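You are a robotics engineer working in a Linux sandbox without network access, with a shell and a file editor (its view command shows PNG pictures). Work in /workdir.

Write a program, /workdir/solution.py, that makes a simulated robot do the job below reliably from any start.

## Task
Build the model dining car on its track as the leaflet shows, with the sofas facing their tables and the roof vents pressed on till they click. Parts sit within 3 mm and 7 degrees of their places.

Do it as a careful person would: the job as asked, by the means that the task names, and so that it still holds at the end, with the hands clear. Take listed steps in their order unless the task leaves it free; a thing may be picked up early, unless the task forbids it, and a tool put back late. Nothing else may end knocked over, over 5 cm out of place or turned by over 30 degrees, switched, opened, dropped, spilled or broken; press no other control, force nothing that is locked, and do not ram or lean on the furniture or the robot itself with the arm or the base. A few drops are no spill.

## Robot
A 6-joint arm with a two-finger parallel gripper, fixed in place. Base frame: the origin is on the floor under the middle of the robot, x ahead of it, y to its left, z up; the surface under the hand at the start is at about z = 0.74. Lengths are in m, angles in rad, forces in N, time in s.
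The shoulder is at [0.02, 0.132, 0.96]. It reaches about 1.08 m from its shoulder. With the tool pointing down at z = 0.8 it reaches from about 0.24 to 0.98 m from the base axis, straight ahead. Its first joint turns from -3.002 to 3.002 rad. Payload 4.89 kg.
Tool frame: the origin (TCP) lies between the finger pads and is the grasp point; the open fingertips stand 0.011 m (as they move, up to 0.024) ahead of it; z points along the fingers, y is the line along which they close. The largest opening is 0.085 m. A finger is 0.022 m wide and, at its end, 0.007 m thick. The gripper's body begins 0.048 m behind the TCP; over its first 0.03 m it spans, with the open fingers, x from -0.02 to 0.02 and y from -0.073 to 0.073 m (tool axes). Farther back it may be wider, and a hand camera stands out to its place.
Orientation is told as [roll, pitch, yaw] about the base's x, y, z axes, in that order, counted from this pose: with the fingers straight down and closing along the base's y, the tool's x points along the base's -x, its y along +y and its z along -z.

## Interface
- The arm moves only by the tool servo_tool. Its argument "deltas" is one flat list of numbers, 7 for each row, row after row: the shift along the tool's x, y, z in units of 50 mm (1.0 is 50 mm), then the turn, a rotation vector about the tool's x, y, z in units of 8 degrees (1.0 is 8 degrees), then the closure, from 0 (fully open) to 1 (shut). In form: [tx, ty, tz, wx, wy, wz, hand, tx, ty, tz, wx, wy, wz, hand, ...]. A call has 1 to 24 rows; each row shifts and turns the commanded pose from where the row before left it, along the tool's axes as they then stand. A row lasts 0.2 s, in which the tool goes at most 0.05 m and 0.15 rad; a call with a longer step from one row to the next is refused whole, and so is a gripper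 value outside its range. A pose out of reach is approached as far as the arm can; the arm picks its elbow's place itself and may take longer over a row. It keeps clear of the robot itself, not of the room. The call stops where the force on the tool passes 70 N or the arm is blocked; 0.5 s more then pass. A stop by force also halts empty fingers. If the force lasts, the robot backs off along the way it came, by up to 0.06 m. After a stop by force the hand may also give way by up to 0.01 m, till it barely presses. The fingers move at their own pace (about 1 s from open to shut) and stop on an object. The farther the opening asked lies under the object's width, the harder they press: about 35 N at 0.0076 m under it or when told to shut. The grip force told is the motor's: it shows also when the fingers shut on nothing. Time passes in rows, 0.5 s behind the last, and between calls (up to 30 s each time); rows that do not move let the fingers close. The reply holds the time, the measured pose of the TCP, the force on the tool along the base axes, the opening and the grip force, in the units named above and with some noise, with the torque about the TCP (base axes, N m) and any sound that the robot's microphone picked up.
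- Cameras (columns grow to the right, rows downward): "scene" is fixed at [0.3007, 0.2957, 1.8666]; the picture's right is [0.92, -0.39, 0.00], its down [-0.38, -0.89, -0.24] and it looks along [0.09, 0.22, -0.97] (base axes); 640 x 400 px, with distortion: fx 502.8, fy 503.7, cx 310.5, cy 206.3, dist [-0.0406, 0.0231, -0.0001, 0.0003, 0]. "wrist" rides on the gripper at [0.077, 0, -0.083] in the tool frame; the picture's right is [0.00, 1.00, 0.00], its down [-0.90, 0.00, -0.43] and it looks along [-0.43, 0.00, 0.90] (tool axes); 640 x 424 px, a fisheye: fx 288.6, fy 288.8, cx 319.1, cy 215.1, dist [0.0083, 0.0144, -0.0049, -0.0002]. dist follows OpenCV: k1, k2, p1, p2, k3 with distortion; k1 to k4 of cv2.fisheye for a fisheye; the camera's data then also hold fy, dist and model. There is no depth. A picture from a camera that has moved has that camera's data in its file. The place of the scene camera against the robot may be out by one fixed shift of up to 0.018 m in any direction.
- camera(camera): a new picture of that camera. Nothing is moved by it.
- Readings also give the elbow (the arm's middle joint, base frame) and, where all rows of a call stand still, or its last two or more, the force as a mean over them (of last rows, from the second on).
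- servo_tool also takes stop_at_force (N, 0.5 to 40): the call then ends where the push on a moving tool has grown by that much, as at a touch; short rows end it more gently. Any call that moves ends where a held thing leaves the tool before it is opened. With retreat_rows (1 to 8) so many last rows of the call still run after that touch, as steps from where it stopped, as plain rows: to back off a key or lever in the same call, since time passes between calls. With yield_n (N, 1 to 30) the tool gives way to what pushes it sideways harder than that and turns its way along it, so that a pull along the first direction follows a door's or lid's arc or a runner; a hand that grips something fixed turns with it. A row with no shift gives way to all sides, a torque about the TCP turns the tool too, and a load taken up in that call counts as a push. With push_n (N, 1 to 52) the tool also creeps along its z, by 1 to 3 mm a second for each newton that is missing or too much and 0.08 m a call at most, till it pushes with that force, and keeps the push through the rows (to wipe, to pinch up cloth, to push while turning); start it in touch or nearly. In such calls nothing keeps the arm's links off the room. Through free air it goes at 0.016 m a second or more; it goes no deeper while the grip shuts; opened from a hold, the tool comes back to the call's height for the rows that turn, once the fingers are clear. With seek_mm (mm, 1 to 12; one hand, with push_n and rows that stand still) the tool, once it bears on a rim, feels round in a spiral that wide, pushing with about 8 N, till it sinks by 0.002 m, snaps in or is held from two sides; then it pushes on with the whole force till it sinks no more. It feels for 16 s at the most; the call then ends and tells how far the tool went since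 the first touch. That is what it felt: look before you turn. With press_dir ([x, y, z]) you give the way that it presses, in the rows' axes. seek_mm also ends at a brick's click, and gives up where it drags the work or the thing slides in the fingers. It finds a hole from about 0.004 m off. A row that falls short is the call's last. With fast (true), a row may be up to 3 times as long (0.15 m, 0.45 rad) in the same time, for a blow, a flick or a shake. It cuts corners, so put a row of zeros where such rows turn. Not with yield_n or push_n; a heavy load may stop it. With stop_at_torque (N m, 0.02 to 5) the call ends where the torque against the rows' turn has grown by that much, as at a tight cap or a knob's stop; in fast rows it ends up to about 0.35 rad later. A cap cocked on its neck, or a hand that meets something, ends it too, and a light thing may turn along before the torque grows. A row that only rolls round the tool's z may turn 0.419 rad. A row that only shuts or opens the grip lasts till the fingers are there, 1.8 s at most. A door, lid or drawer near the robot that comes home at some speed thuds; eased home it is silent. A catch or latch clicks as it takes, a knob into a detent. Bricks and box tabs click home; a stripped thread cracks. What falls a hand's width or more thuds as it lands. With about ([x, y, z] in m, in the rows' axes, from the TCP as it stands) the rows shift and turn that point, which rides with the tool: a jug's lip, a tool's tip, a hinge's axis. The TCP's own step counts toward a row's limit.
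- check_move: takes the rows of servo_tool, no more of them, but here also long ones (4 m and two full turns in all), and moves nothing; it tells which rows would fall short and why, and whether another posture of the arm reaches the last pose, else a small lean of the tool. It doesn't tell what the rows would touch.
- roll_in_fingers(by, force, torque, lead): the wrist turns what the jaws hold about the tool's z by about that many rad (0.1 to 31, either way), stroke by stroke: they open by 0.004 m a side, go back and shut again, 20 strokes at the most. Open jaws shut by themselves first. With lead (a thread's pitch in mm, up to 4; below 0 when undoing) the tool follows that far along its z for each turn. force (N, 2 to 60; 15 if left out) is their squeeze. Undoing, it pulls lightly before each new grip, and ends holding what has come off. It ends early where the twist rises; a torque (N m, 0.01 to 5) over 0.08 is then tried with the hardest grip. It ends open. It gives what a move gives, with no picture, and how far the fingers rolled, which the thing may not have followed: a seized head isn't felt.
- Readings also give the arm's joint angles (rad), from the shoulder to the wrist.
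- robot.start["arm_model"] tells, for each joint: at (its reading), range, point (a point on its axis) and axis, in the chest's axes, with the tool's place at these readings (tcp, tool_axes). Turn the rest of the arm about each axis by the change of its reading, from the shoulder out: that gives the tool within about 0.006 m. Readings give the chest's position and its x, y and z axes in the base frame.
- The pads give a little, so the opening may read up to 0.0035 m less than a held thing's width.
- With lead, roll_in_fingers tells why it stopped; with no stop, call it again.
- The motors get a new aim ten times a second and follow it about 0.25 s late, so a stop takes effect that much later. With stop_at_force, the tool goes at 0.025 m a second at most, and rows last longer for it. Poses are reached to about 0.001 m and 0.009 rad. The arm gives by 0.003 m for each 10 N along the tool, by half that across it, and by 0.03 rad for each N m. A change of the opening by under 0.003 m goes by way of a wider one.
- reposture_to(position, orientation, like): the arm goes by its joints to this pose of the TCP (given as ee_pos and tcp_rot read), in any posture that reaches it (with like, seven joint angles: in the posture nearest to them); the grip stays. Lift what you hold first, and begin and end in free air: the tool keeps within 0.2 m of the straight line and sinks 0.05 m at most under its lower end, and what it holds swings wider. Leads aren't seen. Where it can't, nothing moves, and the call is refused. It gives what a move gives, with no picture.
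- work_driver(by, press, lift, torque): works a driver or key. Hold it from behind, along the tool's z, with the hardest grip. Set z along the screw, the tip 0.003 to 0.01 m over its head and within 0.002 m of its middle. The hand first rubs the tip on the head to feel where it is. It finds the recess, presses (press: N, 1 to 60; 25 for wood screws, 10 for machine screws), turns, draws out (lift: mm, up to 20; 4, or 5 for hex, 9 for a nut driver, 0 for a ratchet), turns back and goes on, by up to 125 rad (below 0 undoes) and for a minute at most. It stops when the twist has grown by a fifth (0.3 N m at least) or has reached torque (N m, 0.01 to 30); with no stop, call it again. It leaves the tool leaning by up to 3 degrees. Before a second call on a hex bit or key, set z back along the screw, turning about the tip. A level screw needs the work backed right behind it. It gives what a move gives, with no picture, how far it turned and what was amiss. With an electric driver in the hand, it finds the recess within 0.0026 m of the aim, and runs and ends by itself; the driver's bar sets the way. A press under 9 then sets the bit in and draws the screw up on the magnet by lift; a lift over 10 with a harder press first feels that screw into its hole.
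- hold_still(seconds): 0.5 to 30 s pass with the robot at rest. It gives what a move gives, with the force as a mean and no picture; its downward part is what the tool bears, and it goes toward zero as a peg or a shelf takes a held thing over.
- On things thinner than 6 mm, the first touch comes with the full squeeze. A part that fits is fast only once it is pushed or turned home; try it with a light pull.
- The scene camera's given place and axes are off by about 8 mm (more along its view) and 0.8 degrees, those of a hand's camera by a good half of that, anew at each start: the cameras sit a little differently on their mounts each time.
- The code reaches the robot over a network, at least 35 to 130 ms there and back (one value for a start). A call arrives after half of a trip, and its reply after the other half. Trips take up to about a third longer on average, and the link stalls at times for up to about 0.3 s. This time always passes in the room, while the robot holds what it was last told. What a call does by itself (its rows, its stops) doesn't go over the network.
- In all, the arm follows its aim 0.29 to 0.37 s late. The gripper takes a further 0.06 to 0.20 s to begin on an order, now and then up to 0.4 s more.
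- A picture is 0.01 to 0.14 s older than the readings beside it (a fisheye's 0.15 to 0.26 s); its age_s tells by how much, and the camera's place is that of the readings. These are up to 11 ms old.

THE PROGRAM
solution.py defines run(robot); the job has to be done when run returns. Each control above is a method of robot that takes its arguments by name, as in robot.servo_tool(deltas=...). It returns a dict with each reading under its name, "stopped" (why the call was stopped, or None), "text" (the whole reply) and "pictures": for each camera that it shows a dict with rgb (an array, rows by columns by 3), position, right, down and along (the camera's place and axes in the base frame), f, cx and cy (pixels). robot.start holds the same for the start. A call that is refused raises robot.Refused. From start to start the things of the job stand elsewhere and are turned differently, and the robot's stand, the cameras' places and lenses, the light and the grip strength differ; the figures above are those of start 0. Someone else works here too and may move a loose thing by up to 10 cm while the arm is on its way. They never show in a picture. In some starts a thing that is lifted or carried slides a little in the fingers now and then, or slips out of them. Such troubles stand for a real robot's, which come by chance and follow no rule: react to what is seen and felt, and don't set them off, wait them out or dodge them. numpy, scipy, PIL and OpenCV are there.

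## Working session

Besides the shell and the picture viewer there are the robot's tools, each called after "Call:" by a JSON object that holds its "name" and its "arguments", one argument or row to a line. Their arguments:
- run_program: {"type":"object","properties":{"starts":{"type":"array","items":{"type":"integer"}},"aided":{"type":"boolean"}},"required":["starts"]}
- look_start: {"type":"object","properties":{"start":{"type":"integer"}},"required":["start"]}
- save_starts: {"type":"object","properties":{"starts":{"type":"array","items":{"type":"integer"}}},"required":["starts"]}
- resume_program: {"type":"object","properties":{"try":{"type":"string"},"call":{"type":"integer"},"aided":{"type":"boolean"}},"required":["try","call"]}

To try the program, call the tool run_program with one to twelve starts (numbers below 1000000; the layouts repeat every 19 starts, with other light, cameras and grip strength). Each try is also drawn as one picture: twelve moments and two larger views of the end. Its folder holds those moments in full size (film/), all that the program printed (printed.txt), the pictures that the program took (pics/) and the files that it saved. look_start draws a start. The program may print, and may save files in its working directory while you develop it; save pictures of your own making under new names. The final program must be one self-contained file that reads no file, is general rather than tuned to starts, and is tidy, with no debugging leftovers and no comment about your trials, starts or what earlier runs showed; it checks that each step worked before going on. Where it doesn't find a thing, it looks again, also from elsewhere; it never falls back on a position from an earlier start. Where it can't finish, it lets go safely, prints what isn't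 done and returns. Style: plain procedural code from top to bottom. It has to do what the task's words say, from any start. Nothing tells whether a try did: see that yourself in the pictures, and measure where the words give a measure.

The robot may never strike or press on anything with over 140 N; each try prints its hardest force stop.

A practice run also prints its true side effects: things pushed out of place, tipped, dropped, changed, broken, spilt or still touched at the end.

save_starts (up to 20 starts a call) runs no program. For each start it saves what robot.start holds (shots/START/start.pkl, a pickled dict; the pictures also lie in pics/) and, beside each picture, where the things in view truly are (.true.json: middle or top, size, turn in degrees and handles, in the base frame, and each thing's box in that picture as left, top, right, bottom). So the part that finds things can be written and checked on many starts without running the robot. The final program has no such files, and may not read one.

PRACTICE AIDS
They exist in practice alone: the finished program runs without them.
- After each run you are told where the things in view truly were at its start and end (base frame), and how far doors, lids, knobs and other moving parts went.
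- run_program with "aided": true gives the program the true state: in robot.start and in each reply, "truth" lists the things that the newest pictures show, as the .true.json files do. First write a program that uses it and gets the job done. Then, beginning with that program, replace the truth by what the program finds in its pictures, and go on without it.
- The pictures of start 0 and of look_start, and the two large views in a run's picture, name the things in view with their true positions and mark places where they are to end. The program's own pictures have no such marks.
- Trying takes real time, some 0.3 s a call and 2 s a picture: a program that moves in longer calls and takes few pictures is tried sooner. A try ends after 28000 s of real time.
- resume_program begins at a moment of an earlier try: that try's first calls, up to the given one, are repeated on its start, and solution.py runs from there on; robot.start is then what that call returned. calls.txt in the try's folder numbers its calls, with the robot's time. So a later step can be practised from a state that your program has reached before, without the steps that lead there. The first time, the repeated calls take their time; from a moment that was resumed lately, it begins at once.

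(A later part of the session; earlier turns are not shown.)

```bash
cd /workdir/dev; ls src; wc -l src/*; cat make.sh; cat src/a_shapes.py src/b_vision.py
```

```text
a_shapes.py
b_vision.py
c_motion.py
d_survey.py
d_tumbled.py
e_grasp.py
f_build.py
y_main.py
z_debug.py
  207 src/a_shapes.py
  250 src/b_vision.py
  206 src/c_motion.py
  203 src/d_survey.py
  126 src/d_tumbled.py
  320 src/e_grasp.py
  187 src/f_build.py
   53 src/y_main.py
  134 src/z_debug.py
 1686 total
#!/bin/bash
# make.sh | make.sh final | make.sh resume RUN FILE ; DROPS="lambda r: [..]" for test drops
cd /workdir/dev/src
if [ "$1" = final ]; then cat [a-y]*.py > /workdir/solution.py; else cat [a-z]*.py > /workdir/solution.py; fi
if [ "$1" = resume ]; then python - "$2" "$3" <<'P'
import sys,pickle,zlib,base64
d=pickle.load(open(f'/workdir/runs/{sys.argv[1]}/{sys.argv[2]}.pkl','rb')); d.pop('shot',0); d.pop('truth',0); d.setdefault('n',100)
open('/workdir/solution.py','a').write('RESUME = %r\n'%base64.b64encode(zlib.compress(pickle.dumps(d))))
print('resume at call',d['calls'])
P
fi
if [ -n "$DROPS" ]; then echo "DROPS = $DROPS" >> /workdir/solution.py; fi
python -m py_compile /workdir/solution.py && wc -l /workdir/solution.py
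"""Build the model dining car on its track, part by part, as the leaflet shows.

Lengths are in millimetres and poses are 4 x 4 matrices in the base frame. The dict
`cell` holds the robot, its last reading and the things found on the table. Parts are
found by colour and outline in the hand camera's pictures, then measured by fitting the
edges of their shapes.
"""
from functools import lru_cache
from itertools import product

import cv2
import numpy as np
from scipy.spatial import ConvexHull, cKDTree
from scipy.spatial.transform import Rotation


# ---------------------------------------------------------------- poses

def rigid(shift=(0, 0, 0), turn=(0, 0, 0)):
    pose = np.eye(4)
    pose[:3, :3] = Rotation.from_rotvec(turn).as_matrix()
    pose[:3, 3] = shift
    return pose


def at(x=0.0, y=0.0, z=0.0, yaw=0.0):
    return rigid((x, y, z), (0, 0, yaw))


def apply(pose, points):
    return np.asarray(points, float) @ pose[:3, :3].T + pose[:3, 3]


def inverse(pose):
    return np.linalg.inv(pose)


def turn_of(pose):
    return Rotation.from_matrix(pose[:3, :3]).as_rotvec()


def heading(vector):
    return np.arctan2(vector[1], vector[0])


def wrap(angle):
    return (angle + np.pi) % (2 * np.pi) - np.pi


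def tool_pose(position, yaw, tilt=0.0):
    """The tool with its camera facing along yaw and its fingers tilted that way."""
    return at(*position, yaw) @ rigid(turn=(0, np.pi - tilt, 0))


def yaw_and_tilt(tool):
    return heading(tool[:3, 1]) - np.pi / 2, np.arctan2(-tool[2, 0], -tool[2, 2])


# ---------------------------------------------------------------- shapes

def solid(colour, corners):
    """A convex solid: its corners, faces and edges with the normals on both sides."""
    corners = np.array(corners, float)
    hull = ConvexHull(corners)
    normals = hull.equations[:, :3]
    edges = np.array([(face[k - 1], face[k - 2], i, j)
                      for i, face in enumerate(hull.simplices)
                      for k, j in enumerate(hull.neighbors[i])
                      if j > i and normals[i] @ normals[j] < 0.9999])
    return dict(colour=colour, corners=corners, triangles=corners[hull.simplices],
                planes=np.unique(hull.equations.round(6), axis=0),
                ends=corners[edges[:, :2]], normals=normals[edges[:, 2:]])


def block(colour, length, width, bottom, top, x=0.0, y=0.0, bevel=0.0):
    half = np.array([length, width, top - bottom]) / 2
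    signs = np.array([(i, j, k) for i in (-1, 1) for j in (-1, 1) for k in (-1, 1)])
    corners = np.vstack([signs * (half - bevel * (1 - axis)) for axis in np.eye(3)])
    return solid(colour, np.unique(corners, axis=0) + (x, y, (top + bottom) / 2))


def turned(colour, profile, x=0.0):
    angles = np.arange(20) * np.pi / 10
    return solid(colour, [(x + r * np.cos(a), r * np.sin(a), z) for r, z in profile for a in angles])


def sheet(height):
    """The leaflet up to this height; it leans back by 30 degrees."""
    return solid(WHITE, [(210 * s, y + 0.577 * z, z) for s in BOTH for y in (0, 4) for z in (0, height)])


def surface_points(solids, spacing):
    points = []
    for a, b, c in np.vstack([part['triangles'] for part in solids]):
        n = int(max(np.linalg.norm(b - a), np.linalg.norm(c - a)) / spacing * 1.5) + 1
        u, v = np.mgrid[:n + 1, :n + 1].reshape(2, -1, 1) / n
        points.append((a + u * (b - a) + v * (c - a))[(u + v)[:, 0] < 1.001])
    points = np.vstack(points)
    return points[np.unique((points // spacing), axis=0, return_index=True)[1]]


def wall(y=0.0, z=0.0):
    """A window wall: its two rails, its end panels and the pillars between its windows."""
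    pieces = [(261.6, 42.5, 49.6, 0), (261.6, 0, 20, 0),
              *((length, 0, 49.6, x * s) for length, x in ((25.6, 118), (21, 28.5)) for s in BOTH)]
    return [block(PURPLE, length, 4.15, z + bottom, z + top, x, y, 0.55) for length, bottom, top, x in pieces]


def rack(*slots):
    """The rack with walls in these of its slots."""
    base = block(TAN, 279.7, 83.9, 0, RACK_TOP)
    return shape([TAN, BROWN, PURPLE], [RED], [base, *(part for y in slots for part in wall(y, RACK_Z))],
                 outline=[base, *(block(PURPLE, 262, 4, RACK_Z, 56, y=y) for y in slots)])


def shape(main, others, solids, outline=None):
    """A thing that stands on z = 0: its main and other colours, its solids, and those it is found by."""
    corners = np.vstack([part['corners'] for part in solids])
    radius = np.hypot(corners[:, 0], corners[:, 1]).max()
    return dict(main=main, colours=main + others, solids=solids, outline=outline or solids,
                corners=corners, radius=radius, height=corners[:, 2].max(),
                cloud=np.vstack([corners, surface_points(solids, 3 + radius / 50)]))


HIDDEN, GREEN, DARK, GREY, WHITE, TAN, BROWN, BLUE, PURPLE, BRASS, RED = range(11)
BOTH = (1, -1)
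PIN_X, ROD_X, SLOT_X, SLOT_Y = 112, 137.5, 5.7, 23.55
RACK_Y, RACK_Z, RACK_TOP = 25, 6, 19.4

SHAPES = dict(
    track=shape([BROWN], [TAN, BRASS, GREY, WHITE], [
        block(BROWN, 349.6, 89.3, 0, 17.2, bevel=2.3),
        *(block(TAN, 7.8, 57.8, 16, 17.8, x=18 * i) for i in range(-9, 10)),
        *(block(GREY, 339.5, 3.2, 17.5, 20.9, y=17.5 * s) for s in BOTH),
        *(block(BRASS, 19.6, 11.8, 15, 32.9, x=PIN_X * s, bevel=1.2) for s in BOTH)]),
    bogie=shape([DARK], [GREY, BRASS], [
        block(DARK, 65.7, 45.8, 19.7, 21.8),
        block(DARK, 65.5, 28.6, 4.4, 21),
        *(block(DARK, 59.5, 2, 8.1, 21, y=21.5 * s) for s in BOTH),
        turned(BRASS, [(3.9, 21), (3.9, 28.5), (2.3, 30.2)])]),
    floor=shape([TAN], [BROWN, BRASS], [
        block(TAN, 299.6, 57.7, 0, 9.8),
        *(block(BROWN, 4.8, 17.7, 8, 14.9, x=x, bevel=1) for x in (-98, -72, -46, 0, 46, 72, 98)),
        *(block(BROWN, 5.8, 33.7, 8, 15.1, x=ROD_X * s, bevel=1) for s in BOTH),
        *(block(DARK, 9.4, 9.4, 9, 9.82, x=PIN_X * s) for s in BOTH),
        *(turned(BRASS, [(2.9, 9), (2.9, 81.2), (1.7, 83)], x=ROD_X * s) for s in BOTH)]),
    counter=shape([RED], [BRASS, BROWN], [
        block(RED, 21.6, 35.7, 0, 23.9, bevel=0.55), block(DARK, 5.8, 18.8, -0.02, 1),
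        turned(BRASS, [(5.9, 23), (5.9, 34.9), (2.5, 38.5)])]),
    table=shape([WHITE], [GREY], [
        block(WHITE, 23.7, 35.7, 19.3, 21.3, bevel=0.7),
        block(WHITE, 11.7, 33.6, 0, 20), block(DARK, 5.8, 18.8, -0.02, 1)]),
    sofa=shape([BLUE], [], [
        block(BLUE, 17.9, 35.8, 0, 13.1, bevel=0.7), block(DARK, 5.8, 18.8, -0.02, 1),
        block(BLUE, 5.5, 35.4, 10, 28.8, x=-5.95, bevel=1)]),
    end=shape([PURPLE], [DARK, GREY], [
        block(PURPLE, 18.1, 57.8, 0, 49.9, x=-3.35),
        block(PURPLE, 24.8, 41.9, 0, 49.9),
        *(block(PURPLE, 24.8, 2.8, 0, 49.9, y=27.5 * s) for s in BOTH),
        block(DARK, 7, 7, 49, 49.92), block(DARK, 7, 35, -0.02, 1),
        block(DARK, 5, 24.4, 2.4, 44, x=-14)]),
    wall=shape([PURPLE], [], wall()),
    roof=shape([WHITE], [], [
        solid(WHITE, [(152.9 * i, y * j, z) for i in BOTH for j in BOTH
                      for y, z in ((28.75, 0), (28.75, 8.1), (22.5, 12.4), (10.5, 14.75))]),
        *(turned(DARK, [(3.9, 14), (3.9, 14.77)], x=ROD_X * s) for s in BOTH)]),
    vent=shape([BRASS], [TAN], [turned(BRASS, [(8.55, 0), (8.55, 10.65), (3.9, 14.9)])]),
    rack=rack(RACK_Y, -RACK_Y), empty_rack=rack(),
    leaflet=shape([WHITE], [GREY, TAN, BROWN, PURPLE, RED, BLUE], [sheet(257), block(WHITE, 420, 150, 0, 4, y=75)],
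                  outline=[sheet(110)]),
)


def finger_reach(gap):
    """How far the fingertips stand ahead of the TCP at this opening."""
    return np.sqrt(57.15 ** 2 - (gap / 2 - 5.5) ** 2) - 32.85


@lru_cache
def hand_solids(gap):
    """Fingers, links, body, camera and wrist in the tool frame."""
    inner, tip = gap / 2, finger_reach(gap)
    pad = [(11, inner, tip), (11, inner + 7.5, tip), (11, inner, tip - 38), (11, inner + 10, tip - 38)]
    knuckle = [(9, inner + 12, tip - 10), (14, inner + 1, tip - 38), (14, inner + 31, tip - 46),
               (14, inner + 31, tip - 56), (14, inner + 1, tip - 56)]
    links = [(20, inner + 2, tip - 39), (20, inner + 14, tip - 39), (14, inner + 31, tip - 50),
             (14, 64 + inner / 6, -60), (14, 64 + inner / 6, -90), (20, 5, -90), (20, 5, -70)]
    return [*(solid(DARK, [(x * i, y * s, z) for x, y, z in outline for i in BOTH])
              for outline in (pad, knuckle, links) for s in BOTH),
            block(DARK, 76, 90, -150, -63), block(DARK, 60, 50, -125, -74, x=68),
            block(DARK, 100, 100, -300, -150)]


def cast(solids, eye, rays):
    """For each ray, the first hit as a multiple of its length, with the colour and normal there."""
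    depth, colour, normal = np.full(len(rays), np.inf), np.full(len(rays), HIDDEN), np.zeros_like(rays)
    for part in solids:
        planes = part['planes']
        slope = rays @ planes[:, :3].T
        crossing = -(planes[:, :3] @ eye + planes[:, 3]) / np.where(slope == 0, 1e-12, slope)
        entering = np.where(slope < 0, crossing, -np.inf)
        enter, leave = entering.max(1), np.where(slope < 0, np.inf, crossing).min(1)
        hit = (enter > 0) & (enter < leave) & (enter < depth)
        depth[hit], colour[hit], normal[hit] = enter[hit], part['colour'], planes[entering[hit].argmax(1), :3]
    return depth, colour, normal


# ---------------------------------------------------------------- pictures

# Colour, then log(red / green), log(blue / green) and log(brightness), all against the table's.
PALETTE = np.array([
    (GREEN, 0.0, 0.0, 0.0), (GREEN, 0.03, 0.0, -0.7),
    (DARK, 0.23, 0.29, -0.5), (DARK, 0.2, 0.22, -1.0), (DARK, 0.1, 0.06, -1.6),
    (GREY, 0.23, 0.24, 0.05), (WHITE, 0.25, 0.19, 0.6),
    (TAN, 0.45, -0.05, 0.25), (TAN, 0.46, -0.13, -0.15),
    (BROWN, 0.48, 0.07, -0.45), (BROWN, 0.4, 0.16, -0.15), (BROWN, 0.45, -0.25, -1.1),
    (BLUE, -0.05, 0.63, -0.4), (BLUE, -0.24, 0.55, -1.0), (BLUE, 0.03, 0.5, 0.0),
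    (PURPLE, 0.72, 0.78, -0.7), (PURPLE, 0.45, 0.54, 0.0), (PURPLE, 0.56, 0.57, -1.3),
    (BRASS, 0.45, -0.5, 0.2), (BRASS, 0.42, -0.85, -0.6),
    (RED, 1.25, 0.1, -0.6), (RED, 0.85, 0.12, -0.1)])


def colour_labels(cell, image):
    logs = np.log(cv2.GaussianBlur(image, (0, 0), 0.7) + 4)
    tones = np.dstack([logs[..., 0] - logs[..., 1], logs[..., 2] - logs[..., 1], logs.mean(2)])
    greenish = (tones[..., 0] < -0.08) & (tones[..., 1] < -0.2) & (image[..., 1] > 55)
    if greenish.mean() > 0.03:
        cell['table tone'] = np.median(tones[greenish], axis=0)
    tones = (tones - cell['table tone']) * (1, 1, 0.3)
    samples = PALETTE[:, 1:] * (1, 1, 0.3)
    nearest = ((samples ** 2).sum(1) - 2 * tones @ samples.T).argmin(2)
    return PALETTE[nearest, 0].astype(np.uint8)


def given_pose(shot):
    pose = at(*np.array(shot['position']) * 1000)
    pose[:3, :3] = Rotation.from_matrix(np.array([shot['right'], shot['down'], shot['along']]).T).as_matrix()
    return pose


def prepare_picture(cell, shot):
    """A hand camera's picture with its colour labels; what the hand covers is HIDDEN."""
    image, given = shot['rgb'].astype(np.float32), given_pose(shot)
    picture = dict(image=image, given=given, tool=given @ inverse(cell['mount']), hand=hand_solids(cell['gap'])[:7],
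                   focal=np.array([shot['f'], shot['fy']]), centre=np.array([shot['cx'], shot['cy']]),
                   dist=shot['dist'], labels=colour_labels(cell, image))
    rows, columns = np.indices(image.shape[:2])
    hidden = (np.hypot(columns - shot['cx'], rows - shot['cy']) > 1.08 * shot['f']).astype(np.uint8)
    for part in picture['hand']:
        outline = np.linspace(part['ends'][:, 0], part['ends'][:, 1], 6).reshape(-1, 3)
        pixels = project(cell, picture, apply(picture['tool'], outline))
        cv2.fillConvexPoly(hidden, cv2.convexHull(pixels.astype(np.int32)), 1)
    picture['labels'][cv2.dilate(hidden, np.ones((5, 5))) > 0] = HIDDEN
    return picture


def camera_pose(cell, picture):
    return picture['given'] @ cell['camera fix']


def fisheye(picture, points):
    off_axis = np.hypot(points[:, 0], points[:, 1]) + 1e-9
    angle = np.arctan2(off_axis, points[:, 2])
    bent = angle * np.polyval([*picture['dist'][3::-1], 1], np.minimum(angle, 1.5) ** 2)
    return points[:, :2] * (bent / off_axis)[:, None] * picture['focal'] + picture['centre']


def project(cell, picture, points):
    return fisheye(picture, apply(inverse(camera_pose(cell, picture)), points))


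def plan_view(cell, picture, low, high, z, step):
    """The picture's labels on the level plane at z, between two corners."""
    x, y = np.meshgrid(np.arange(low[0], high[0], step), np.arange(low[1], high[1], step))
    pixels = project(cell, picture, np.c_[x.ravel(), y.ravel(), np.full(x.size, z)])
    return cv2.remap(picture['labels'], pixels.reshape(*x.shape, 2).astype(np.float32), None,
                     cv2.INTER_NEAREST, borderValue=HIDDEN)


# ---------------------------------------------------------------- finding things by their outlines

def match_outline(cell, picture, kind, poses, reach):
    """Slide each pose level by up to reach till its outline covers the part's colours best.

    Returns (overlap, share of table around it, pose) for each pose, the best first.
    """
    model = SHAPES[kind]
    eye = camera_pose(cell, picture)[:3, 3]
    z = apply(poses[0], model['corners'])[:, 2].min() + 10
    step = 0.5 + model['radius'] / 80
    outlines = []
    for pose in poses:
        rays = [apply(pose, part['corners']) - eye for part in model['outline']]
        outlines.append([eye[:2] + ray[:, :2] * (z - eye[2]) / np.minimum(ray[:, 2:], -30) for ray in rays])
    extent = np.vstack([points for outline in outlines for points in outline])
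    low, high = extent.min(0) - 9 * step, extent.max(0) + 9 * step
    if (high - low).max() > 700 * step:
        return []
    labels = plan_view(cell, picture, low - reach, high + reach, z, step)
    own, table, seen = (layer.astype(np.float32) for layer in
                        (np.isin(labels, model['colours']), labels == GREEN, labels != HIDDEN))
    matches = []
    for pose, outline in zip(poses, outlines):
        inside = np.zeros(((high - low) / step).astype(int)[::-1], np.float32)
        for points in outline:
            cv2.fillConvexPoly(inside, cv2.convexHull(((points - low) / step * 8).astype(np.int32)), 1, shift=3)
        ring = cv2.dilate(inside, np.ones((15, 15))) - inside
        covered, area, spill = (cv2.matchTemplate(layer, mask, cv2.TM_CCORR)
                                for layer, mask in ((own, inside), (seen, inside), (own, ring)))
        overlap = covered / (area + spill + 0.25 * (inside.sum() - area) + 1)
        row, column = np.unravel_index(overlap.argmax(), overlap.shape)
        around = np.s_[row:row + ring.shape[0], column:column + ring.shape[1]]
        on_table = (table[around] * ring).sum() / ((seen[around] * ring).sum() + 1)
        matches.append((overlap[row, column], on_table, at(column * step - reach, row * step - reach) @ pose))
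    return sorted(matches, key=lambda match: -match[0])


def colour_blobs(cell, picture, kind):
    """Where on the table the picture shows about enough of the part's main colour."""
    model = SHAPES[kind]
    eye = camera_pose(cell, picture)[:3, 3]
    span = 1.7 * (eye[2] - cell['table'])
    step = span / 300
    labels = plan_view(cell, picture, eye - span, eye + span, cell['table'] + min(model['height'] / 2, 25), step)
    mask = np.isin(labels, model['main']).astype(np.uint8)
    join = int(model['radius'] / 12 / step) * 2 + 1
    mask = cv2.morphologyEx(cv2.morphologyEx(mask, cv2.MORPH_CLOSE, np.ones((join, join))),
                            cv2.MORPH_OPEN, np.ones((join + 2, join + 2)))
    _, blobs, stats, centres = cv2.connectedComponentsWithStats(mask)
    footprint = np.prod(np.ptp(model['corners'][:, :2], axis=0)) / step ** 2
    rim = cv2.dilate(blobs.astype(np.uint16), np.ones((9, 9))) * (mask == 0)
    beside_table = (np.bincount(rim[labels == GREEN], minlength=len(stats))
                    > 0.2 * np.bincount(rim[labels != HIDDEN], minlength=len(stats)))
    sized = (stats[:, 4] > 0.25 * footprint) & (stats[:, 4] < 5 * footprint)
    return eye[:2] - span + centres[1:][(sized & beside_table)[1:]] * step


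# ---------------------------------------------------------------- measuring things by their edges

def visible_edges(solids, eye):
    """Points about 2.5 pixels apart on the edges that show from eye, their directions and weights.

    The edges of the grey steel rails are left out: their glints would mislead.
    """
    ends, normals = (np.vstack([part[key] for part in solids if part['colour'] != GREY])
                     for key in ('ends', 'normals'))
    facing = np.einsum('ekj,ej->ek', normals, eye - ends[:, 0]) > 0
    sharp = (normals[:, 0] * normals[:, 1]).sum(1) < 0.5
    ends = ends[(facing[:, 0] != facing[:, 1]) | (facing.all(1) & sharp)]
    lengths = np.linalg.norm(ends[:, 1] - ends[:, 0], axis=1)
    counts = (115 * lengths / np.linalg.norm(ends.mean(1) - eye, axis=1) + 0.7).astype(int)
    edge = np.repeat(np.arange(len(ends)), counts)
    share = (np.arange(len(edge)) - (np.cumsum(counts) - counts)[edge] + 0.5) / counts[edge]
    points = ends[edge, 0] + share[:, None] * (ends[edge, 1] - ends[edge, 0])
    along = (ends[edge, 1] - ends[edge, 0]) / lengths[edge, None]
    aside = np.cross(points - eye, along) * 0.0003
    (depth_a, colour_a, normal_a), (depth_b, colour_b, normal_b) = (
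        cast(solids, eye, points - eye + aside * s) for s in BOTH)
    depth_a, depth_b = np.minimum(depth_a, 9), np.minimum(depth_b, 9)
    plain = (colour_a == colour_b) & ((normal_a * normal_b).sum(1) > 0.6) & (abs(depth_a - depth_b) < 0.02)
    shows = (np.maximum(depth_a, depth_b) > 0.995) & ~plain
    return points[shows], along[shows], np.where(colour_a == colour_b, 0.5, 1.0)[shows]


def unobstructed(cell, picture, thing, points):
    """Which points the hand and the other things leave in view."""
    eye = camera_pose(cell, picture)[:3, 3]
    clear = np.ones(len(points), bool)
    others = [(SHAPES[other['kind']]['solids'], other['pose']) for other in cell['things'] if other is not thing]
    for solids, pose in [(picture['hand'], picture['tool']), *others]:
        origin = apply(inverse(pose), eye)
        rays = apply(inverse(pose), points) - origin
        corners = np.vstack([part['corners'] for part in solids])
        with np.errstate(divide='ignore', invalid='ignore'):
            slabs = np.sort([(corners.min(0) - origin) / rays, (corners.max(0) - origin) / rays], axis=0)
        close = clear & (slabs[0].max(1) < np.minimum(slabs[1].min(1), 1))
        if close.any():
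            clear[close] = cast(solids, origin, rays[close])[0] > 0.995
    return clear


def find_edges(cell, picture, thing, pose, reach):
    """For points on the thing's edges, the edge that the picture shows within reach pixels."""
    eye = camera_pose(cell, picture)[:3, 3]
    points, along, weights = visible_edges(SHAPES[thing['kind']]['solids'], apply(inverse(pose), eye))
    pixels = project(cell, picture, apply(pose, points))
    use = ((pixels > 5) & (pixels < np.array(picture['labels'].shape[::-1]) - 6)).all(1)
    use &= np.linalg.norm((pixels - picture['centre']) / picture['focal'], axis=1) < 1.02
    use[use] = unobstructed(cell, picture, thing, apply(pose, points[use]))
    if use.sum() < 8:
        return None
    points, pixels, weights = points[use], pixels[use], weights[use]
    tangents = project(cell, picture, apply(pose, points + 0.05 * along[use])) - pixels
    tangents /= np.linalg.norm(tangents, axis=1, keepdims=True)
    normals = tangents[:, ::-1] * (-1, 1)
    offsets = np.arange(-reach - 1.5, reach + 1.6, 0.5)
    lines = pixels[:, None] + offsets[:, None] * normals[:, None]
    profile = sum(cv2.remap(picture['image'], (lines + s * tangents[:, None]).astype(np.float32), None,
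                            cv2.INTER_CUBIC) for s in (-1, 0, 1)) / 3
    slope = np.linalg.norm(profile[:, 3:] - profile[:, :-3], axis=2)
    offsets = offsets[1:-4] + 0.75
    before, here, after = slope[:, :-2], slope[:, 1:-1], slope[:, 2:]
    merit = ((here > before) & (here >= after)) * np.sqrt(here) * np.exp(-0.5 * (offsets / reach) ** 2)
    best = np.arange(len(points)), merit.argmax(1)
    found = offsets[best[1]] + 0.25 * (before - after)[best] / np.minimum((before + after - 2 * here)[best], -1e-3)
    strength = np.clip((here[best] - 4) / 20, 0, 1) * (merit[best] > 0)
    return dict(picture=picture, points=points, normals=normals, weights=weights * strength,
                targets=pixels + np.clip(found, -2 * reach, 2 * reach)[:, None] * normals)


def edge_errors(cell, edges, pose, frame):
    """Pixel errors, and how they change as the thing moves in frame and as the camera fix does."""
    picture = edges['picture']
    camera = camera_pose(cell, picture)
    seen = apply(inverse(camera) @ pose, edges['points'])
    errors, *nudged = (((fisheye(picture, seen + nudge) - edges['targets']) * edges['normals']).sum(1)
                       for nudge in np.vstack([np.zeros(3), 0.01 * np.eye(3)]))
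    gradient = (np.array(nudged) - errors).T / 0.01
    framed = gradient @ camera[:3, :3].T @ frame[:3, :3]
    levers = apply(inverse(frame) @ pose, edges['points'])
    return errors, np.hstack([framed, np.cross(levers, framed), -gradient, -np.cross(seen, gradient)])


def adjust_pose(cell, edge_sets, pose, frame, spread, moved, scale):
    """Move the pose, and with twelve spreads the camera fix too, onto the edges found."""
    stiffness = 1 / (np.array(spread) + 1e-7) ** 2
    strength = np.concatenate([edges['weights'] for edges in edge_sets])
    for _ in range(2):
        errors, slopes = map(np.concatenate, zip(*(edge_errors(cell, edges, pose, frame) for edges in edge_sets)))
        slopes, change = slopes[:, :len(spread)], np.zeros(len(spread))
        for widen in (4, 2, 1, 1, 1):
            weighted = slopes.T * strength / (1 + ((errors + slopes @ change) / (scale * widen)) ** 2)
            change = -np.linalg.solve(weighted @ slopes + np.diag(stiffness), weighted @ errors + stiffness * moved)
        pose = frame @ rigid(change[:3], change[3:6]) @ inverse(frame) @ pose
        if len(spread) > 6:
            cell['camera fix'] = cell['camera fix'] @ rigid(change[6:9], change[9:])
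        moved = moved + change
    on_edge = np.minimum(4 * strength, 1) * (abs(errors + slopes @ change) < 0.7)
    return pose, moved, on_edge.mean()


def fit_edges(cell, pictures, thing, spread, reaches=(3, 2, 1.5), frame=None):
    """The thing's pose that fits its edges best, and the share of its edges that then show.

    spread tells how far it may shift and turn along the axes of frame; these are the
    base's axes at the thing's own origin unless given.
    """
    pose, moved, quality = thing['pose'], np.zeros(len(spread)), 0.0
    frame = at(*pose[:3, 3]) if frame is None else frame
    for reach in reaches:
        edge_sets = [edges for picture in pictures if (edges := find_edges(cell, picture, thing, pose, reach))]
        if not edge_sets:
            return thing['pose'], 0.0
        pose, moved, quality = adjust_pose(cell, edge_sets, pose, frame, spread, moved, max(0.3, reach / 5))
    return pose, quality
```

```bash
cd /workdir/dev; cat src/c_motion.py src/d_survey.py
```

```text
# ---------------------------------------------------------------- the arm's reach

ARM_AXIS, SHOULDER_HEIGHT, FULL_STRETCH = np.array([60.0, 0.0]), 960, 811


def wrist_joints(tool):
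    """Where the wrist's three joints are, from the hand back, for this pose of the tool."""
    last = apply(tool, (0, 0, -242))
    outward = last[:2] - ARM_AXIS
    swing = heading(outward) - np.arcsin(min(134 / np.linalg.norm(outward), 1))
    aside = np.array([-np.sin(swing), np.cos(swing), 0])
    link = np.cross(aside, tool[:3, 2])
    middle = last + 100 * link / np.linalg.norm(link)
    return np.array([last, middle, middle - 134 * aside])


def stretch(tool):
    return np.linalg.norm(wrist_joints(tool)[2] - (*ARM_AXIS, SHOULDER_HEIGHT))


def last_joint(tool):
    last, middle, _ = wrist_joints(tool)
    return -heading((middle - last) @ tool[:3, :3])


def neutral_yaw(position):
    """The yaw at which the last joint stands about in the middle of its range."""
    return heading(position) - 0.2


def reachable(cell, tool):
    """Whether the arm gets there with its wrist well over the things on the table."""
    joints = wrist_joints(tool)
    return (220 < stretch(tool) < FULL_STRETCH and abs(last_joint(tool)) < 2.85
            and joints[:, 2].min() > cell['table'] + 125 and np.hypot(*joints[0, :2]) > 290)


# ---------------------------------------------------------------- moving

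class Mishap(Exception):
    """A step went wrong, and may be tried again."""


class Unfinished(Exception):
    """The job can't go on."""


def forget(cell, thing):
    cell['things'] = [other for other in cell['things'] if other is not thing]


def lose(cell, thing):
    """Note that the part has to be looked for afresh, however it lies, near where it last was."""
    forget(cell, thing)
    cell['lost'] = thing['pose']


def note_reading(cell, reply):
    tool = at(*np.array(reply['ee_pos']) * 1000 + cell['reading offset'])
    tool[:3, :3] = Rotation.from_euler('xyz', reply['tcp_rot']).as_matrix() @ np.diag([-1, 1, -1])
    cell.update(tool=tool, aim=tool, gap=reply['finger_gap'] * 1000, moment=np.array(reply['moment']),
                force=np.array(reply.get('mean force') or reply['wrist_force']))
    cell['sounds'] += str(reply.get('heard', ''))
    if held := cell['held']:
        held['pose'] = tool @ held['in hand']
        if cell['gap'] < 0.4 * held['gap']:
            cell['held'] = None
            lose(cell, held)
            raise Mishap('it slipped out of the fingers')


def line(start, goal, step=40.0):
    """Poses from start to goal, turning the way that the last joint allows."""
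    yaws = []
    for pose in (start, goal):
        about = neutral_yaw(pose[:3, 3]) - last_joint(pose)
        yaws.append(about + wrap(yaw_and_tilt(pose)[0] - about))
    spin, shift = yaws[1] - yaws[0], goal[:3, 3] - start[:3, 3]
    rest = turn_of(inverse(at(yaw=spin) @ start) @ goal)
    turn = abs(spin) + np.linalg.norm(rest)
    count = int(max(np.linalg.norm(shift) / step, turn / np.clip(step / 240, 0.04, 0.12))) + 1
    return [at(*start[:3, 3] + share * shift, share * spin) @ rigid(turn=turn_of(start)) @ rigid(turn=share * rest)
            for share in np.arange(1, count + 1) / count]


def follow(cell, poses, rest=2, **options):
    """Go through the poses and rest for some rows; False if the arm was stopped or fell short.

    The joints move in coarse steps, so the tool ends up to a millimetre beside its aim.
    That much is mostly let be: chasing it would only make the tool jump about.
    """
    poses = poses + poses[-1:] * rest
    for first in range(0, len(poses), 24):
        leg = poses[first:first + 24]
        steps = [inverse(before) @ after for before, after in zip([cell['aim'], *leg], leg)]
        rows = [[*step[:3, 3] / 50, *turn_of(step) / np.radians(8), cell['closure']] for step in steps]
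        reply = cell['robot'].servo_tool(deltas=np.ravel(rows).tolist(), **options)
        note_reading(cell, reply)
        if 'left the tool' in str(reply['stopped']):
            note_reading(cell, cell['robot'].hold_still(seconds=1.5))
        lag = inverse(cell['tool']) @ leg[-1]
        if reply['stopped'] or np.linalg.norm(lag[:3, 3]) > 9 or np.linalg.norm(turn_of(lag)) > 0.028:
            return False
        cell['aim'] = cell['tool'] @ rigid(0.75 * lag[:3, 3].clip(-0.8, 0.8), 0.75 * turn_of(lag).clip(-0.005, 0.005))
    return True


def move_to(cell, goal, step=40.0, **options):
    return follow(cell, line(cell['aim'], goal, step), **options)


def move_up(cell, height, step=10.0, **options):
    return move_to(cell, at(z=height) @ cell['aim'], step, **options)


def offset(pose, goal, span):
    """How far points up to span along the x axis are from their places: level and in height."""
    points = [(span * s, 0, 0) for s in BOTH]
    gaps = apply(pose, points) - apply(goal, points)
    return np.hypot(gaps[:, 0], gaps[:, 1]).max(), abs(gaps[:, 2]).max()


def settle(cell, goal, tolerance, span=30, tries=4):
    """Correct the tool's pose till it is at the goal."""
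    for _ in range(tries):
        level, height = offset(cell['tool'], goal, span)
        if level < tolerance and height < tolerance + span / 150:
            break
        move_to(cell, goal, step=5)


def set_opening(cell, gap):
    cell['closure'] = float(np.clip(1 - gap / 85.3, 0, 1))
    follow(cell, [cell['aim']], rest=0)


def obstacle_points(cell):
    clouds = [apply(thing['pose'], SHAPES[thing['kind']]['cloud'])
              for thing in cell['things'] if thing is not cell['held']]
    return np.vstack([np.zeros((1, 3)), *clouds])


def distance_to(solids, pose, points):
    """About the least distance from the points to the solids, up to 30 mm; negative inside."""
    local, least = apply(inverse(pose), points[np.hypot(*(points[:, :2] - pose[:2, 3]).T) < 300]), 30.0
    for part in solids:
        close = ((local > part['corners'].min(0) - 30) & (local < part['corners'].max(0) + 30)).all(1)
        if close.any():
            least = min(least, (local[close] @ part['planes'][:, :3].T + part['planes'][:, 3]).max(1).min())
    return least


def map_squares(points):
    return tuple(np.clip(points[:, :2] / 5 + 300, 0, 599).astype(int).T)


def safe_heights(cell):
    """For each 5 mm square of the table, the height above which the hand and its load may pass."""
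    points = obstacle_points(cell)
    heights = np.full((600, 600), cell['table'] + 45, np.float32)
    np.maximum.at(heights, map_squares(points), points[:, 2])
    return cv2.dilate(heights, cv2.getStructuringElement(cv2.MORPH_ELLIPSE, (7, 7))) + 13


def travel(cell, goal):
    """Go up, across and down to the goal, as low as is safely clear, and slowly with a part in hand."""
    held, heights = cell['held'], safe_heights(cell)
    step, body = (20 if held else 32), surface_points(hand_solids(cell['gap']), 12)
    if held:
        body = np.vstack([body, apply(held['in hand'], SHAPES[held['kind']]['cloud'])])
    across = np.array([cell['aim'], *line(cell['aim'], goal, step)])
    for _ in range(3):
        for pose in across:
            pose[:2, 3] *= 1 - max(stretch(pose) - FULL_STRETCH, 0) / np.hypot(*pose[:2, 3])
            points = apply(pose, body)
            pose[2, 3] += max((heights[map_squares(points)] - points[:, 2]).max(), 0)
        z = across[:, 2, 3]
        across[:, 2, 3] = np.minimum(np.maximum.accumulate(z), np.maximum.accumulate(z[::-1])[::-1])
    corners = [cell['aim'], *across, goal]
    way = [pose for start, end in zip(corners, corners[1:]) for pose in line(start, end, 1.45 * step)]
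    if not follow(cell, way):
        raise Mishap('the arm did not get to where it had to go')
    settle(cell, goal, 1.5, tries=2)


def photograph(cell):
    return prepare_picture(cell, cell['robot'].camera(camera='wrist')['pictures']['wrist'])


def look_from(cell, views):
    """Take a picture, with the hand open, from the first of the views that is free and in reach."""
    hand, points = hand_solids(85), obstacle_points(cell)
    for view in views:
        if reachable(cell, view) and distance_to(hand, view, points) > 12:
            travel(cell, view)
            if cell['closure'] > 0.01:
                set_opening(cell, 85)
            return photograph(cell)
    return None


def views_of(point, distance, yaws, tilts=(0.0, 0.35, 0.65)):
    return [tool_pose(point, yaw, tilt) @ at(z=-distance - back)
            for back in (0, 50, 120) for tilt in tilts for yaw in yaws]


# ---------------------------------------------------------------- keeping track of the things

LEVEL = (3, 3, 0, 0, 0, 0.1)
NEEDED = dict(floor=1, rack=1, roof=1, bogie=2, counter=1, table=2, sofa=4, end=2, vent=2)
STATIONS = [(0, -100), (0, 170), (-380, -40), (380, -40), (-330, 230), (330, 230)]


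def things_of(cell, kind, placed=False):
    return [thing for thing in cell['things'] if thing['kind'] == kind and thing['placed'] == placed]


def apart(pose, other):
    return np.linalg.norm(pose[:2, 3] - other[:2, 3])


def stands_loose(cell, thing):
    return not thing['placed'] and thing['pose'][2, 2] > 0.9999 and abs(thing['pose'][2, 3] - cell['table']) < 0.5


def collide(thing, other):
    points = apply(thing['pose'], SHAPES[thing['kind']]['cloud'])
    return distance_to(SHAPES[other['kind']]['solids'], other['pose'], points) < -3


def refit(cell, picture, thing):
    """The pose of a thing that should be within a millimetre or so of its known one, and the fit's quality."""
    return fit_edges(cell, [picture], thing, (0.5, 0.5, 0, 0, 0, 0.5 / SHAPES[thing['kind']]['radius']))


def silhouette(cell, picture, thing, colours=None, margin=0):
    """The pixels that the thing covers, or only its solids of these colours."""
    mask = np.zeros(picture['labels'].shape, np.uint8)
    for part in SHAPES[thing['kind']]['solids']:
        if colours is None or part['colour'] in colours:
            for corners in part['triangles'] if len(part['triangles']) <= 44 else [part['corners']]:
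                border = np.linspace(corners, np.roll(corners, 1, axis=0), 6).reshape(-1, 3)
                pixels = project(cell, picture, apply(thing['pose'], border))
                cv2.fillConvexPoly(mask, cv2.convexHull(pixels.round().astype(np.int32)), 1)
    return cv2.dilate(mask, None, iterations=margin) > 0


def colour_overlap(cell, picture, thing):
    """How well the thing's silhouette and the patch of its colours there cover each other, from 0 to 1."""
    inside = silhouette(cell, picture, thing)
    around = (cv2.dilate(inside.astype(np.uint8), None, iterations=7) > 0) & ~inside
    own = np.isin(picture['labels'], SHAPES[thing['kind']]['colours'])
    return (own & inside).sum() / ((inside & (picture['labels'] != HIDDEN)).sum() + (own & around).sum() + 1)


def colour_share(cell, picture, thing):
    """The share of the thing that is in view, and the share of that which has its colours."""
    model = SHAPES[thing['kind']]
    points = apply(thing['pose'], model['cloud'][::len(model['cloud']) // 150 + 1])
    pixels = project(cell, picture, points)
    labels = cv2.remap(picture['labels'], pixels[None].astype(np.float32), None,
                       cv2.INTER_NEAREST, borderValue=HIDDEN)[0]
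    labels = labels[(labels != HIDDEN) & unobstructed(cell, picture, thing, points)]
    return len(labels) / len(points), np.isin(labels, model['colours']).sum() / max(len(labels), 1)


def identify(cell, picture, kind, x, y):
    """The thing of this kind that stands about there, if the picture shows one."""
    radius = SHAPES[kind]['radius']
    full_turn = dict(vent=0.1, sofa=2 * np.pi, end=2 * np.pi).get(kind, np.pi)
    poses = [at(x, y, cell['table'], yaw) for yaw in np.arange(0, full_turn, np.pi / 12)]
    matches = match_outline(cell, picture, kind, poses, 0.4 * radius + 4)
    options = []
    for overlap, _, pose in matches[:3]:
        if overlap > max(0.4, 0.85 * matches[0][0]):
            poses = [pose @ at(yaw=turn) for turn in np.radians([-6, -3, 0, 3, 6])]
            for overlap, on_table, pose in match_outline(cell, picture, kind, poses, 4 + radius / 6)[:1]:
                thing = dict(kind=kind, pose=pose, placed=False)
                thing['pose'], quality = fit_edges(cell, [picture], thing, LEVEL, (4, 2.5, 1.5))
                thing['score'] = overlap + quality
                if overlap > 0.55 and on_table > 0.45 and quality > 0.3 and thing['score'] + on_table > 2.05:
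                    options.append(thing)
    return max(options, key=lambda thing: thing['score'], default=None)


def detect(cell, picture, kind):
    """The things of this kind that the picture shows standing on the table, the surest first."""
    found = [identify(cell, picture, kind, x, y) for x, y in colour_blobs(cell, picture, kind)]
    return sorted(filter(None, found), key=lambda thing: -thing['score'])


def detect_leaflet(cell, picture):
    """The leaflet, which leans behind the track and faces it, if the picture shows it."""
    leaflet = dict(kind='leaflet', pose=cell['track']['pose'] @ at(y=260), placed=True)
    for turns, reach in ((np.arange(-40, 41, 5), 150), (np.arange(-6, 7), 40), (np.arange(-2, 2.1, 0.5), 12)):
        poses = [leaflet['pose'] @ at(yaw=turn) for turn in np.radians(turns)]
        matches = match_outline(cell, picture, 'leaflet', poses, reach)
        if not matches:
            return []
        leaflet['score'], _, leaflet['pose'] = matches[0]
    leaflet['pose'], quality = fit_edges(cell, [picture], leaflet, LEVEL, (6, 4, 2.5))
    return [leaflet] if leaflet['score'] > 0.68 and quality > 0.5 else []


def update_things(cell, picture):
    """Check the loose things that are in view, and add those that are new or were moved."""
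    if not things_of(cell, 'leaflet', True):
        cell['things'] += detect_leaflet(cell, picture)
    eye = camera_pose(cell, picture)
    unexplained, doubtful = dict(picture, labels=picture['labels'].copy()), []
    for thing in cell['things']:
        in_view, coloured = colour_share(cell, picture, thing)
        if in_view > 0.5 and stands_loose(cell, thing):
            pose, quality = fit_edges(cell, [picture], thing, LEVEL, (4, 2.5, 1.5))
            if quality < 0.4 or coloured < 0.5:
                doubtful.append((thing, coloured))
                continue
            if apart(eye, pose) < eye[2, 3] - cell['table']:
                thing['pose'] = pose
        if in_view:
            unexplained['labels'][silhouette(cell, picture, thing, margin=1)] = HIDDEN
    for thing, _ in doubtful:
        forget(cell, thing)
    for kind, count in NEEDED.items():
        if len(things_of(cell, kind, True)) == count or count == 1 and things_of(cell, kind):
            continue
        for thing in detect(cell, unexplained, kind)[:count]:
            if not any(collide(thing, other) for other in cell['things']):
                cell['things'].append(thing)
    for thing, coloured in doubtful:
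        replaced = any(other['kind'] == thing['kind'] and apart(other['pose'], thing['pose'])
                       < SHAPES[thing['kind']]['radius'] for other in cell['things'])
        if coloured > 0.35 and not replaced:
            cell['things'].append(thing)


def overview(cell, point, turn=0.0):
    """Look down from high over the point, or from as near to it as the arm gets."""
    distance = np.hypot(*point[:2])
    views = [tool_pose((*point[:2] * np.clip(distance, 400, limit) / distance, cell['table'] + 305),
                       heading(point) + turn) for limit in (800, 700)]
    return look_from(cell, views)


def find_track(cell):
    """Go over the middle of the table and look for the track; its y axis points away from the robot."""
    picture = prepare_picture(cell, cell['robot'].start['pictures']['wrist'])
    for turn in (0, 0, 1.2, -1.2, 2.2, -2.2):
        low = cell['tool'][:2, 3] - 700
        green = np.argwhere(plan_view(cell, picture, low, low + 1400, cell['table'], 10) == GREEN)
        middle = low + 10 * np.median(green, axis=0)[::-1] if len(green) > 100 else cell['tool'][:2, 3]
        picture = overview(cell, middle, turn) or picture
        for track in detect(cell, picture, 'track')[:1]:
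            if track['pose'][:2, 1] @ track['pose'][:2, 3] < 0:
                track['pose'] = track['pose'] @ at(yaw=np.pi)
            return dict(track, placed=True)
    raise Unfinished('the track was not found')


def search_table(cell, wanted):
    """Look the table over, and again from other sides, till so many of each kind are known."""
    for turn, shift in ((0, 0), (1.3, 60), (-1.3, -60)):
        for x, y in STATIONS:
            if things_of(cell, 'leaflet', True) and all(len(things_of(cell, kind)) >= wanted[kind] for kind in wanted):
                return
            if picture := overview(cell, apply(cell['track']['pose'], (x + shift, y + shift, 0)), turn):
                update_things(cell, picture)


def sight_track(cell, picture):
    """The track's edges in a picture of the camera that is not yet calibrated, if they can be told."""
    for z in (0, 6, -6, 11, -11):
        poses = [cell['track']['pose'] @ at(z=z, yaw=yaw) for yaw in np.radians([-2, -1, 0, 1, 2])]
        for _, _, pose in match_outline(cell, picture, 'track', poses, 25)[:1]:
            pose, quality = fit_edges(cell, [picture], dict(cell['track'], pose=pose),
                                      (5, 5, 8, 0.02, 0.02, 0.05), (6, 4, 3, 2, 1.5))
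            if quality > 0.65:
                return find_edges(cell, picture, cell['track'], pose, 1.5)
    return None


def calibrate(cell):
    """Find how the hand camera sits on its mount, and the table's height, from views of the track."""
    track, pictures, tools = cell['track'], [], []
    for x, turn, tilt in ((0, 0, 0), (0, 0, 0.3), (0, 0, -0.5), (100, 1.4, 0), (-90, 2.6, 0),
                          (-100, -1.4, 0), (90, -2.6, 0)):
        point = apply(track['pose'], (x, 0, 20))
        if picture := look_from(cell, views_of(point, 105, [neutral_yaw(point) + turn], [tilt])):
            pictures.append(picture)
            tools.append(cell['tool'])
    edge_sets = [edges for picture in pictures if (edges := sight_track(cell, picture))]
    if len(edge_sets) < 3:
        raise Mishap('the hand camera could not be calibrated on the track')
    spread = (20, 20, 20, 0, 0, 0.1, 10, 10, 10, 0.03, 0.03, 0.03)
    for scale in (10, 2, 0.5):
        track['pose'], _, _ = adjust_pose(cell, edge_sets, track['pose'], track['pose'], spread, np.zeros(12), scale)
    track['pose'], quality = fit_edges(cell, pictures, track, spread, (3, 2, 1.5))
    if quality < 0.6:
        raise Mishap('the views of the track do not agree')
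    cell['table'] = track['pose'][2, 3]
    # The camera's given places also stand a little aside of the readings, the same way everywhere.
    gaps = np.concatenate([picture['given'][:3, 3] - tool[:3, 3] for picture, tool in zip(pictures, tools)])
    terms = np.vstack([np.c_[tool[:3, :3], np.eye(3)[:, :2]] for tool in tools])
    solution = np.linalg.lstsq(terms, gaps, rcond=None)[0]
    turns = [(inverse(tool) @ picture['given'])[:3, :3] for picture, tool in zip(pictures, tools)]
    cell['mount'] = rigid(solution[:3], Rotation.from_matrix(turns).mean().as_rotvec())
    cell['reading offset'] = cell['reading offset'] + np.append(solution[3:], 0)
```

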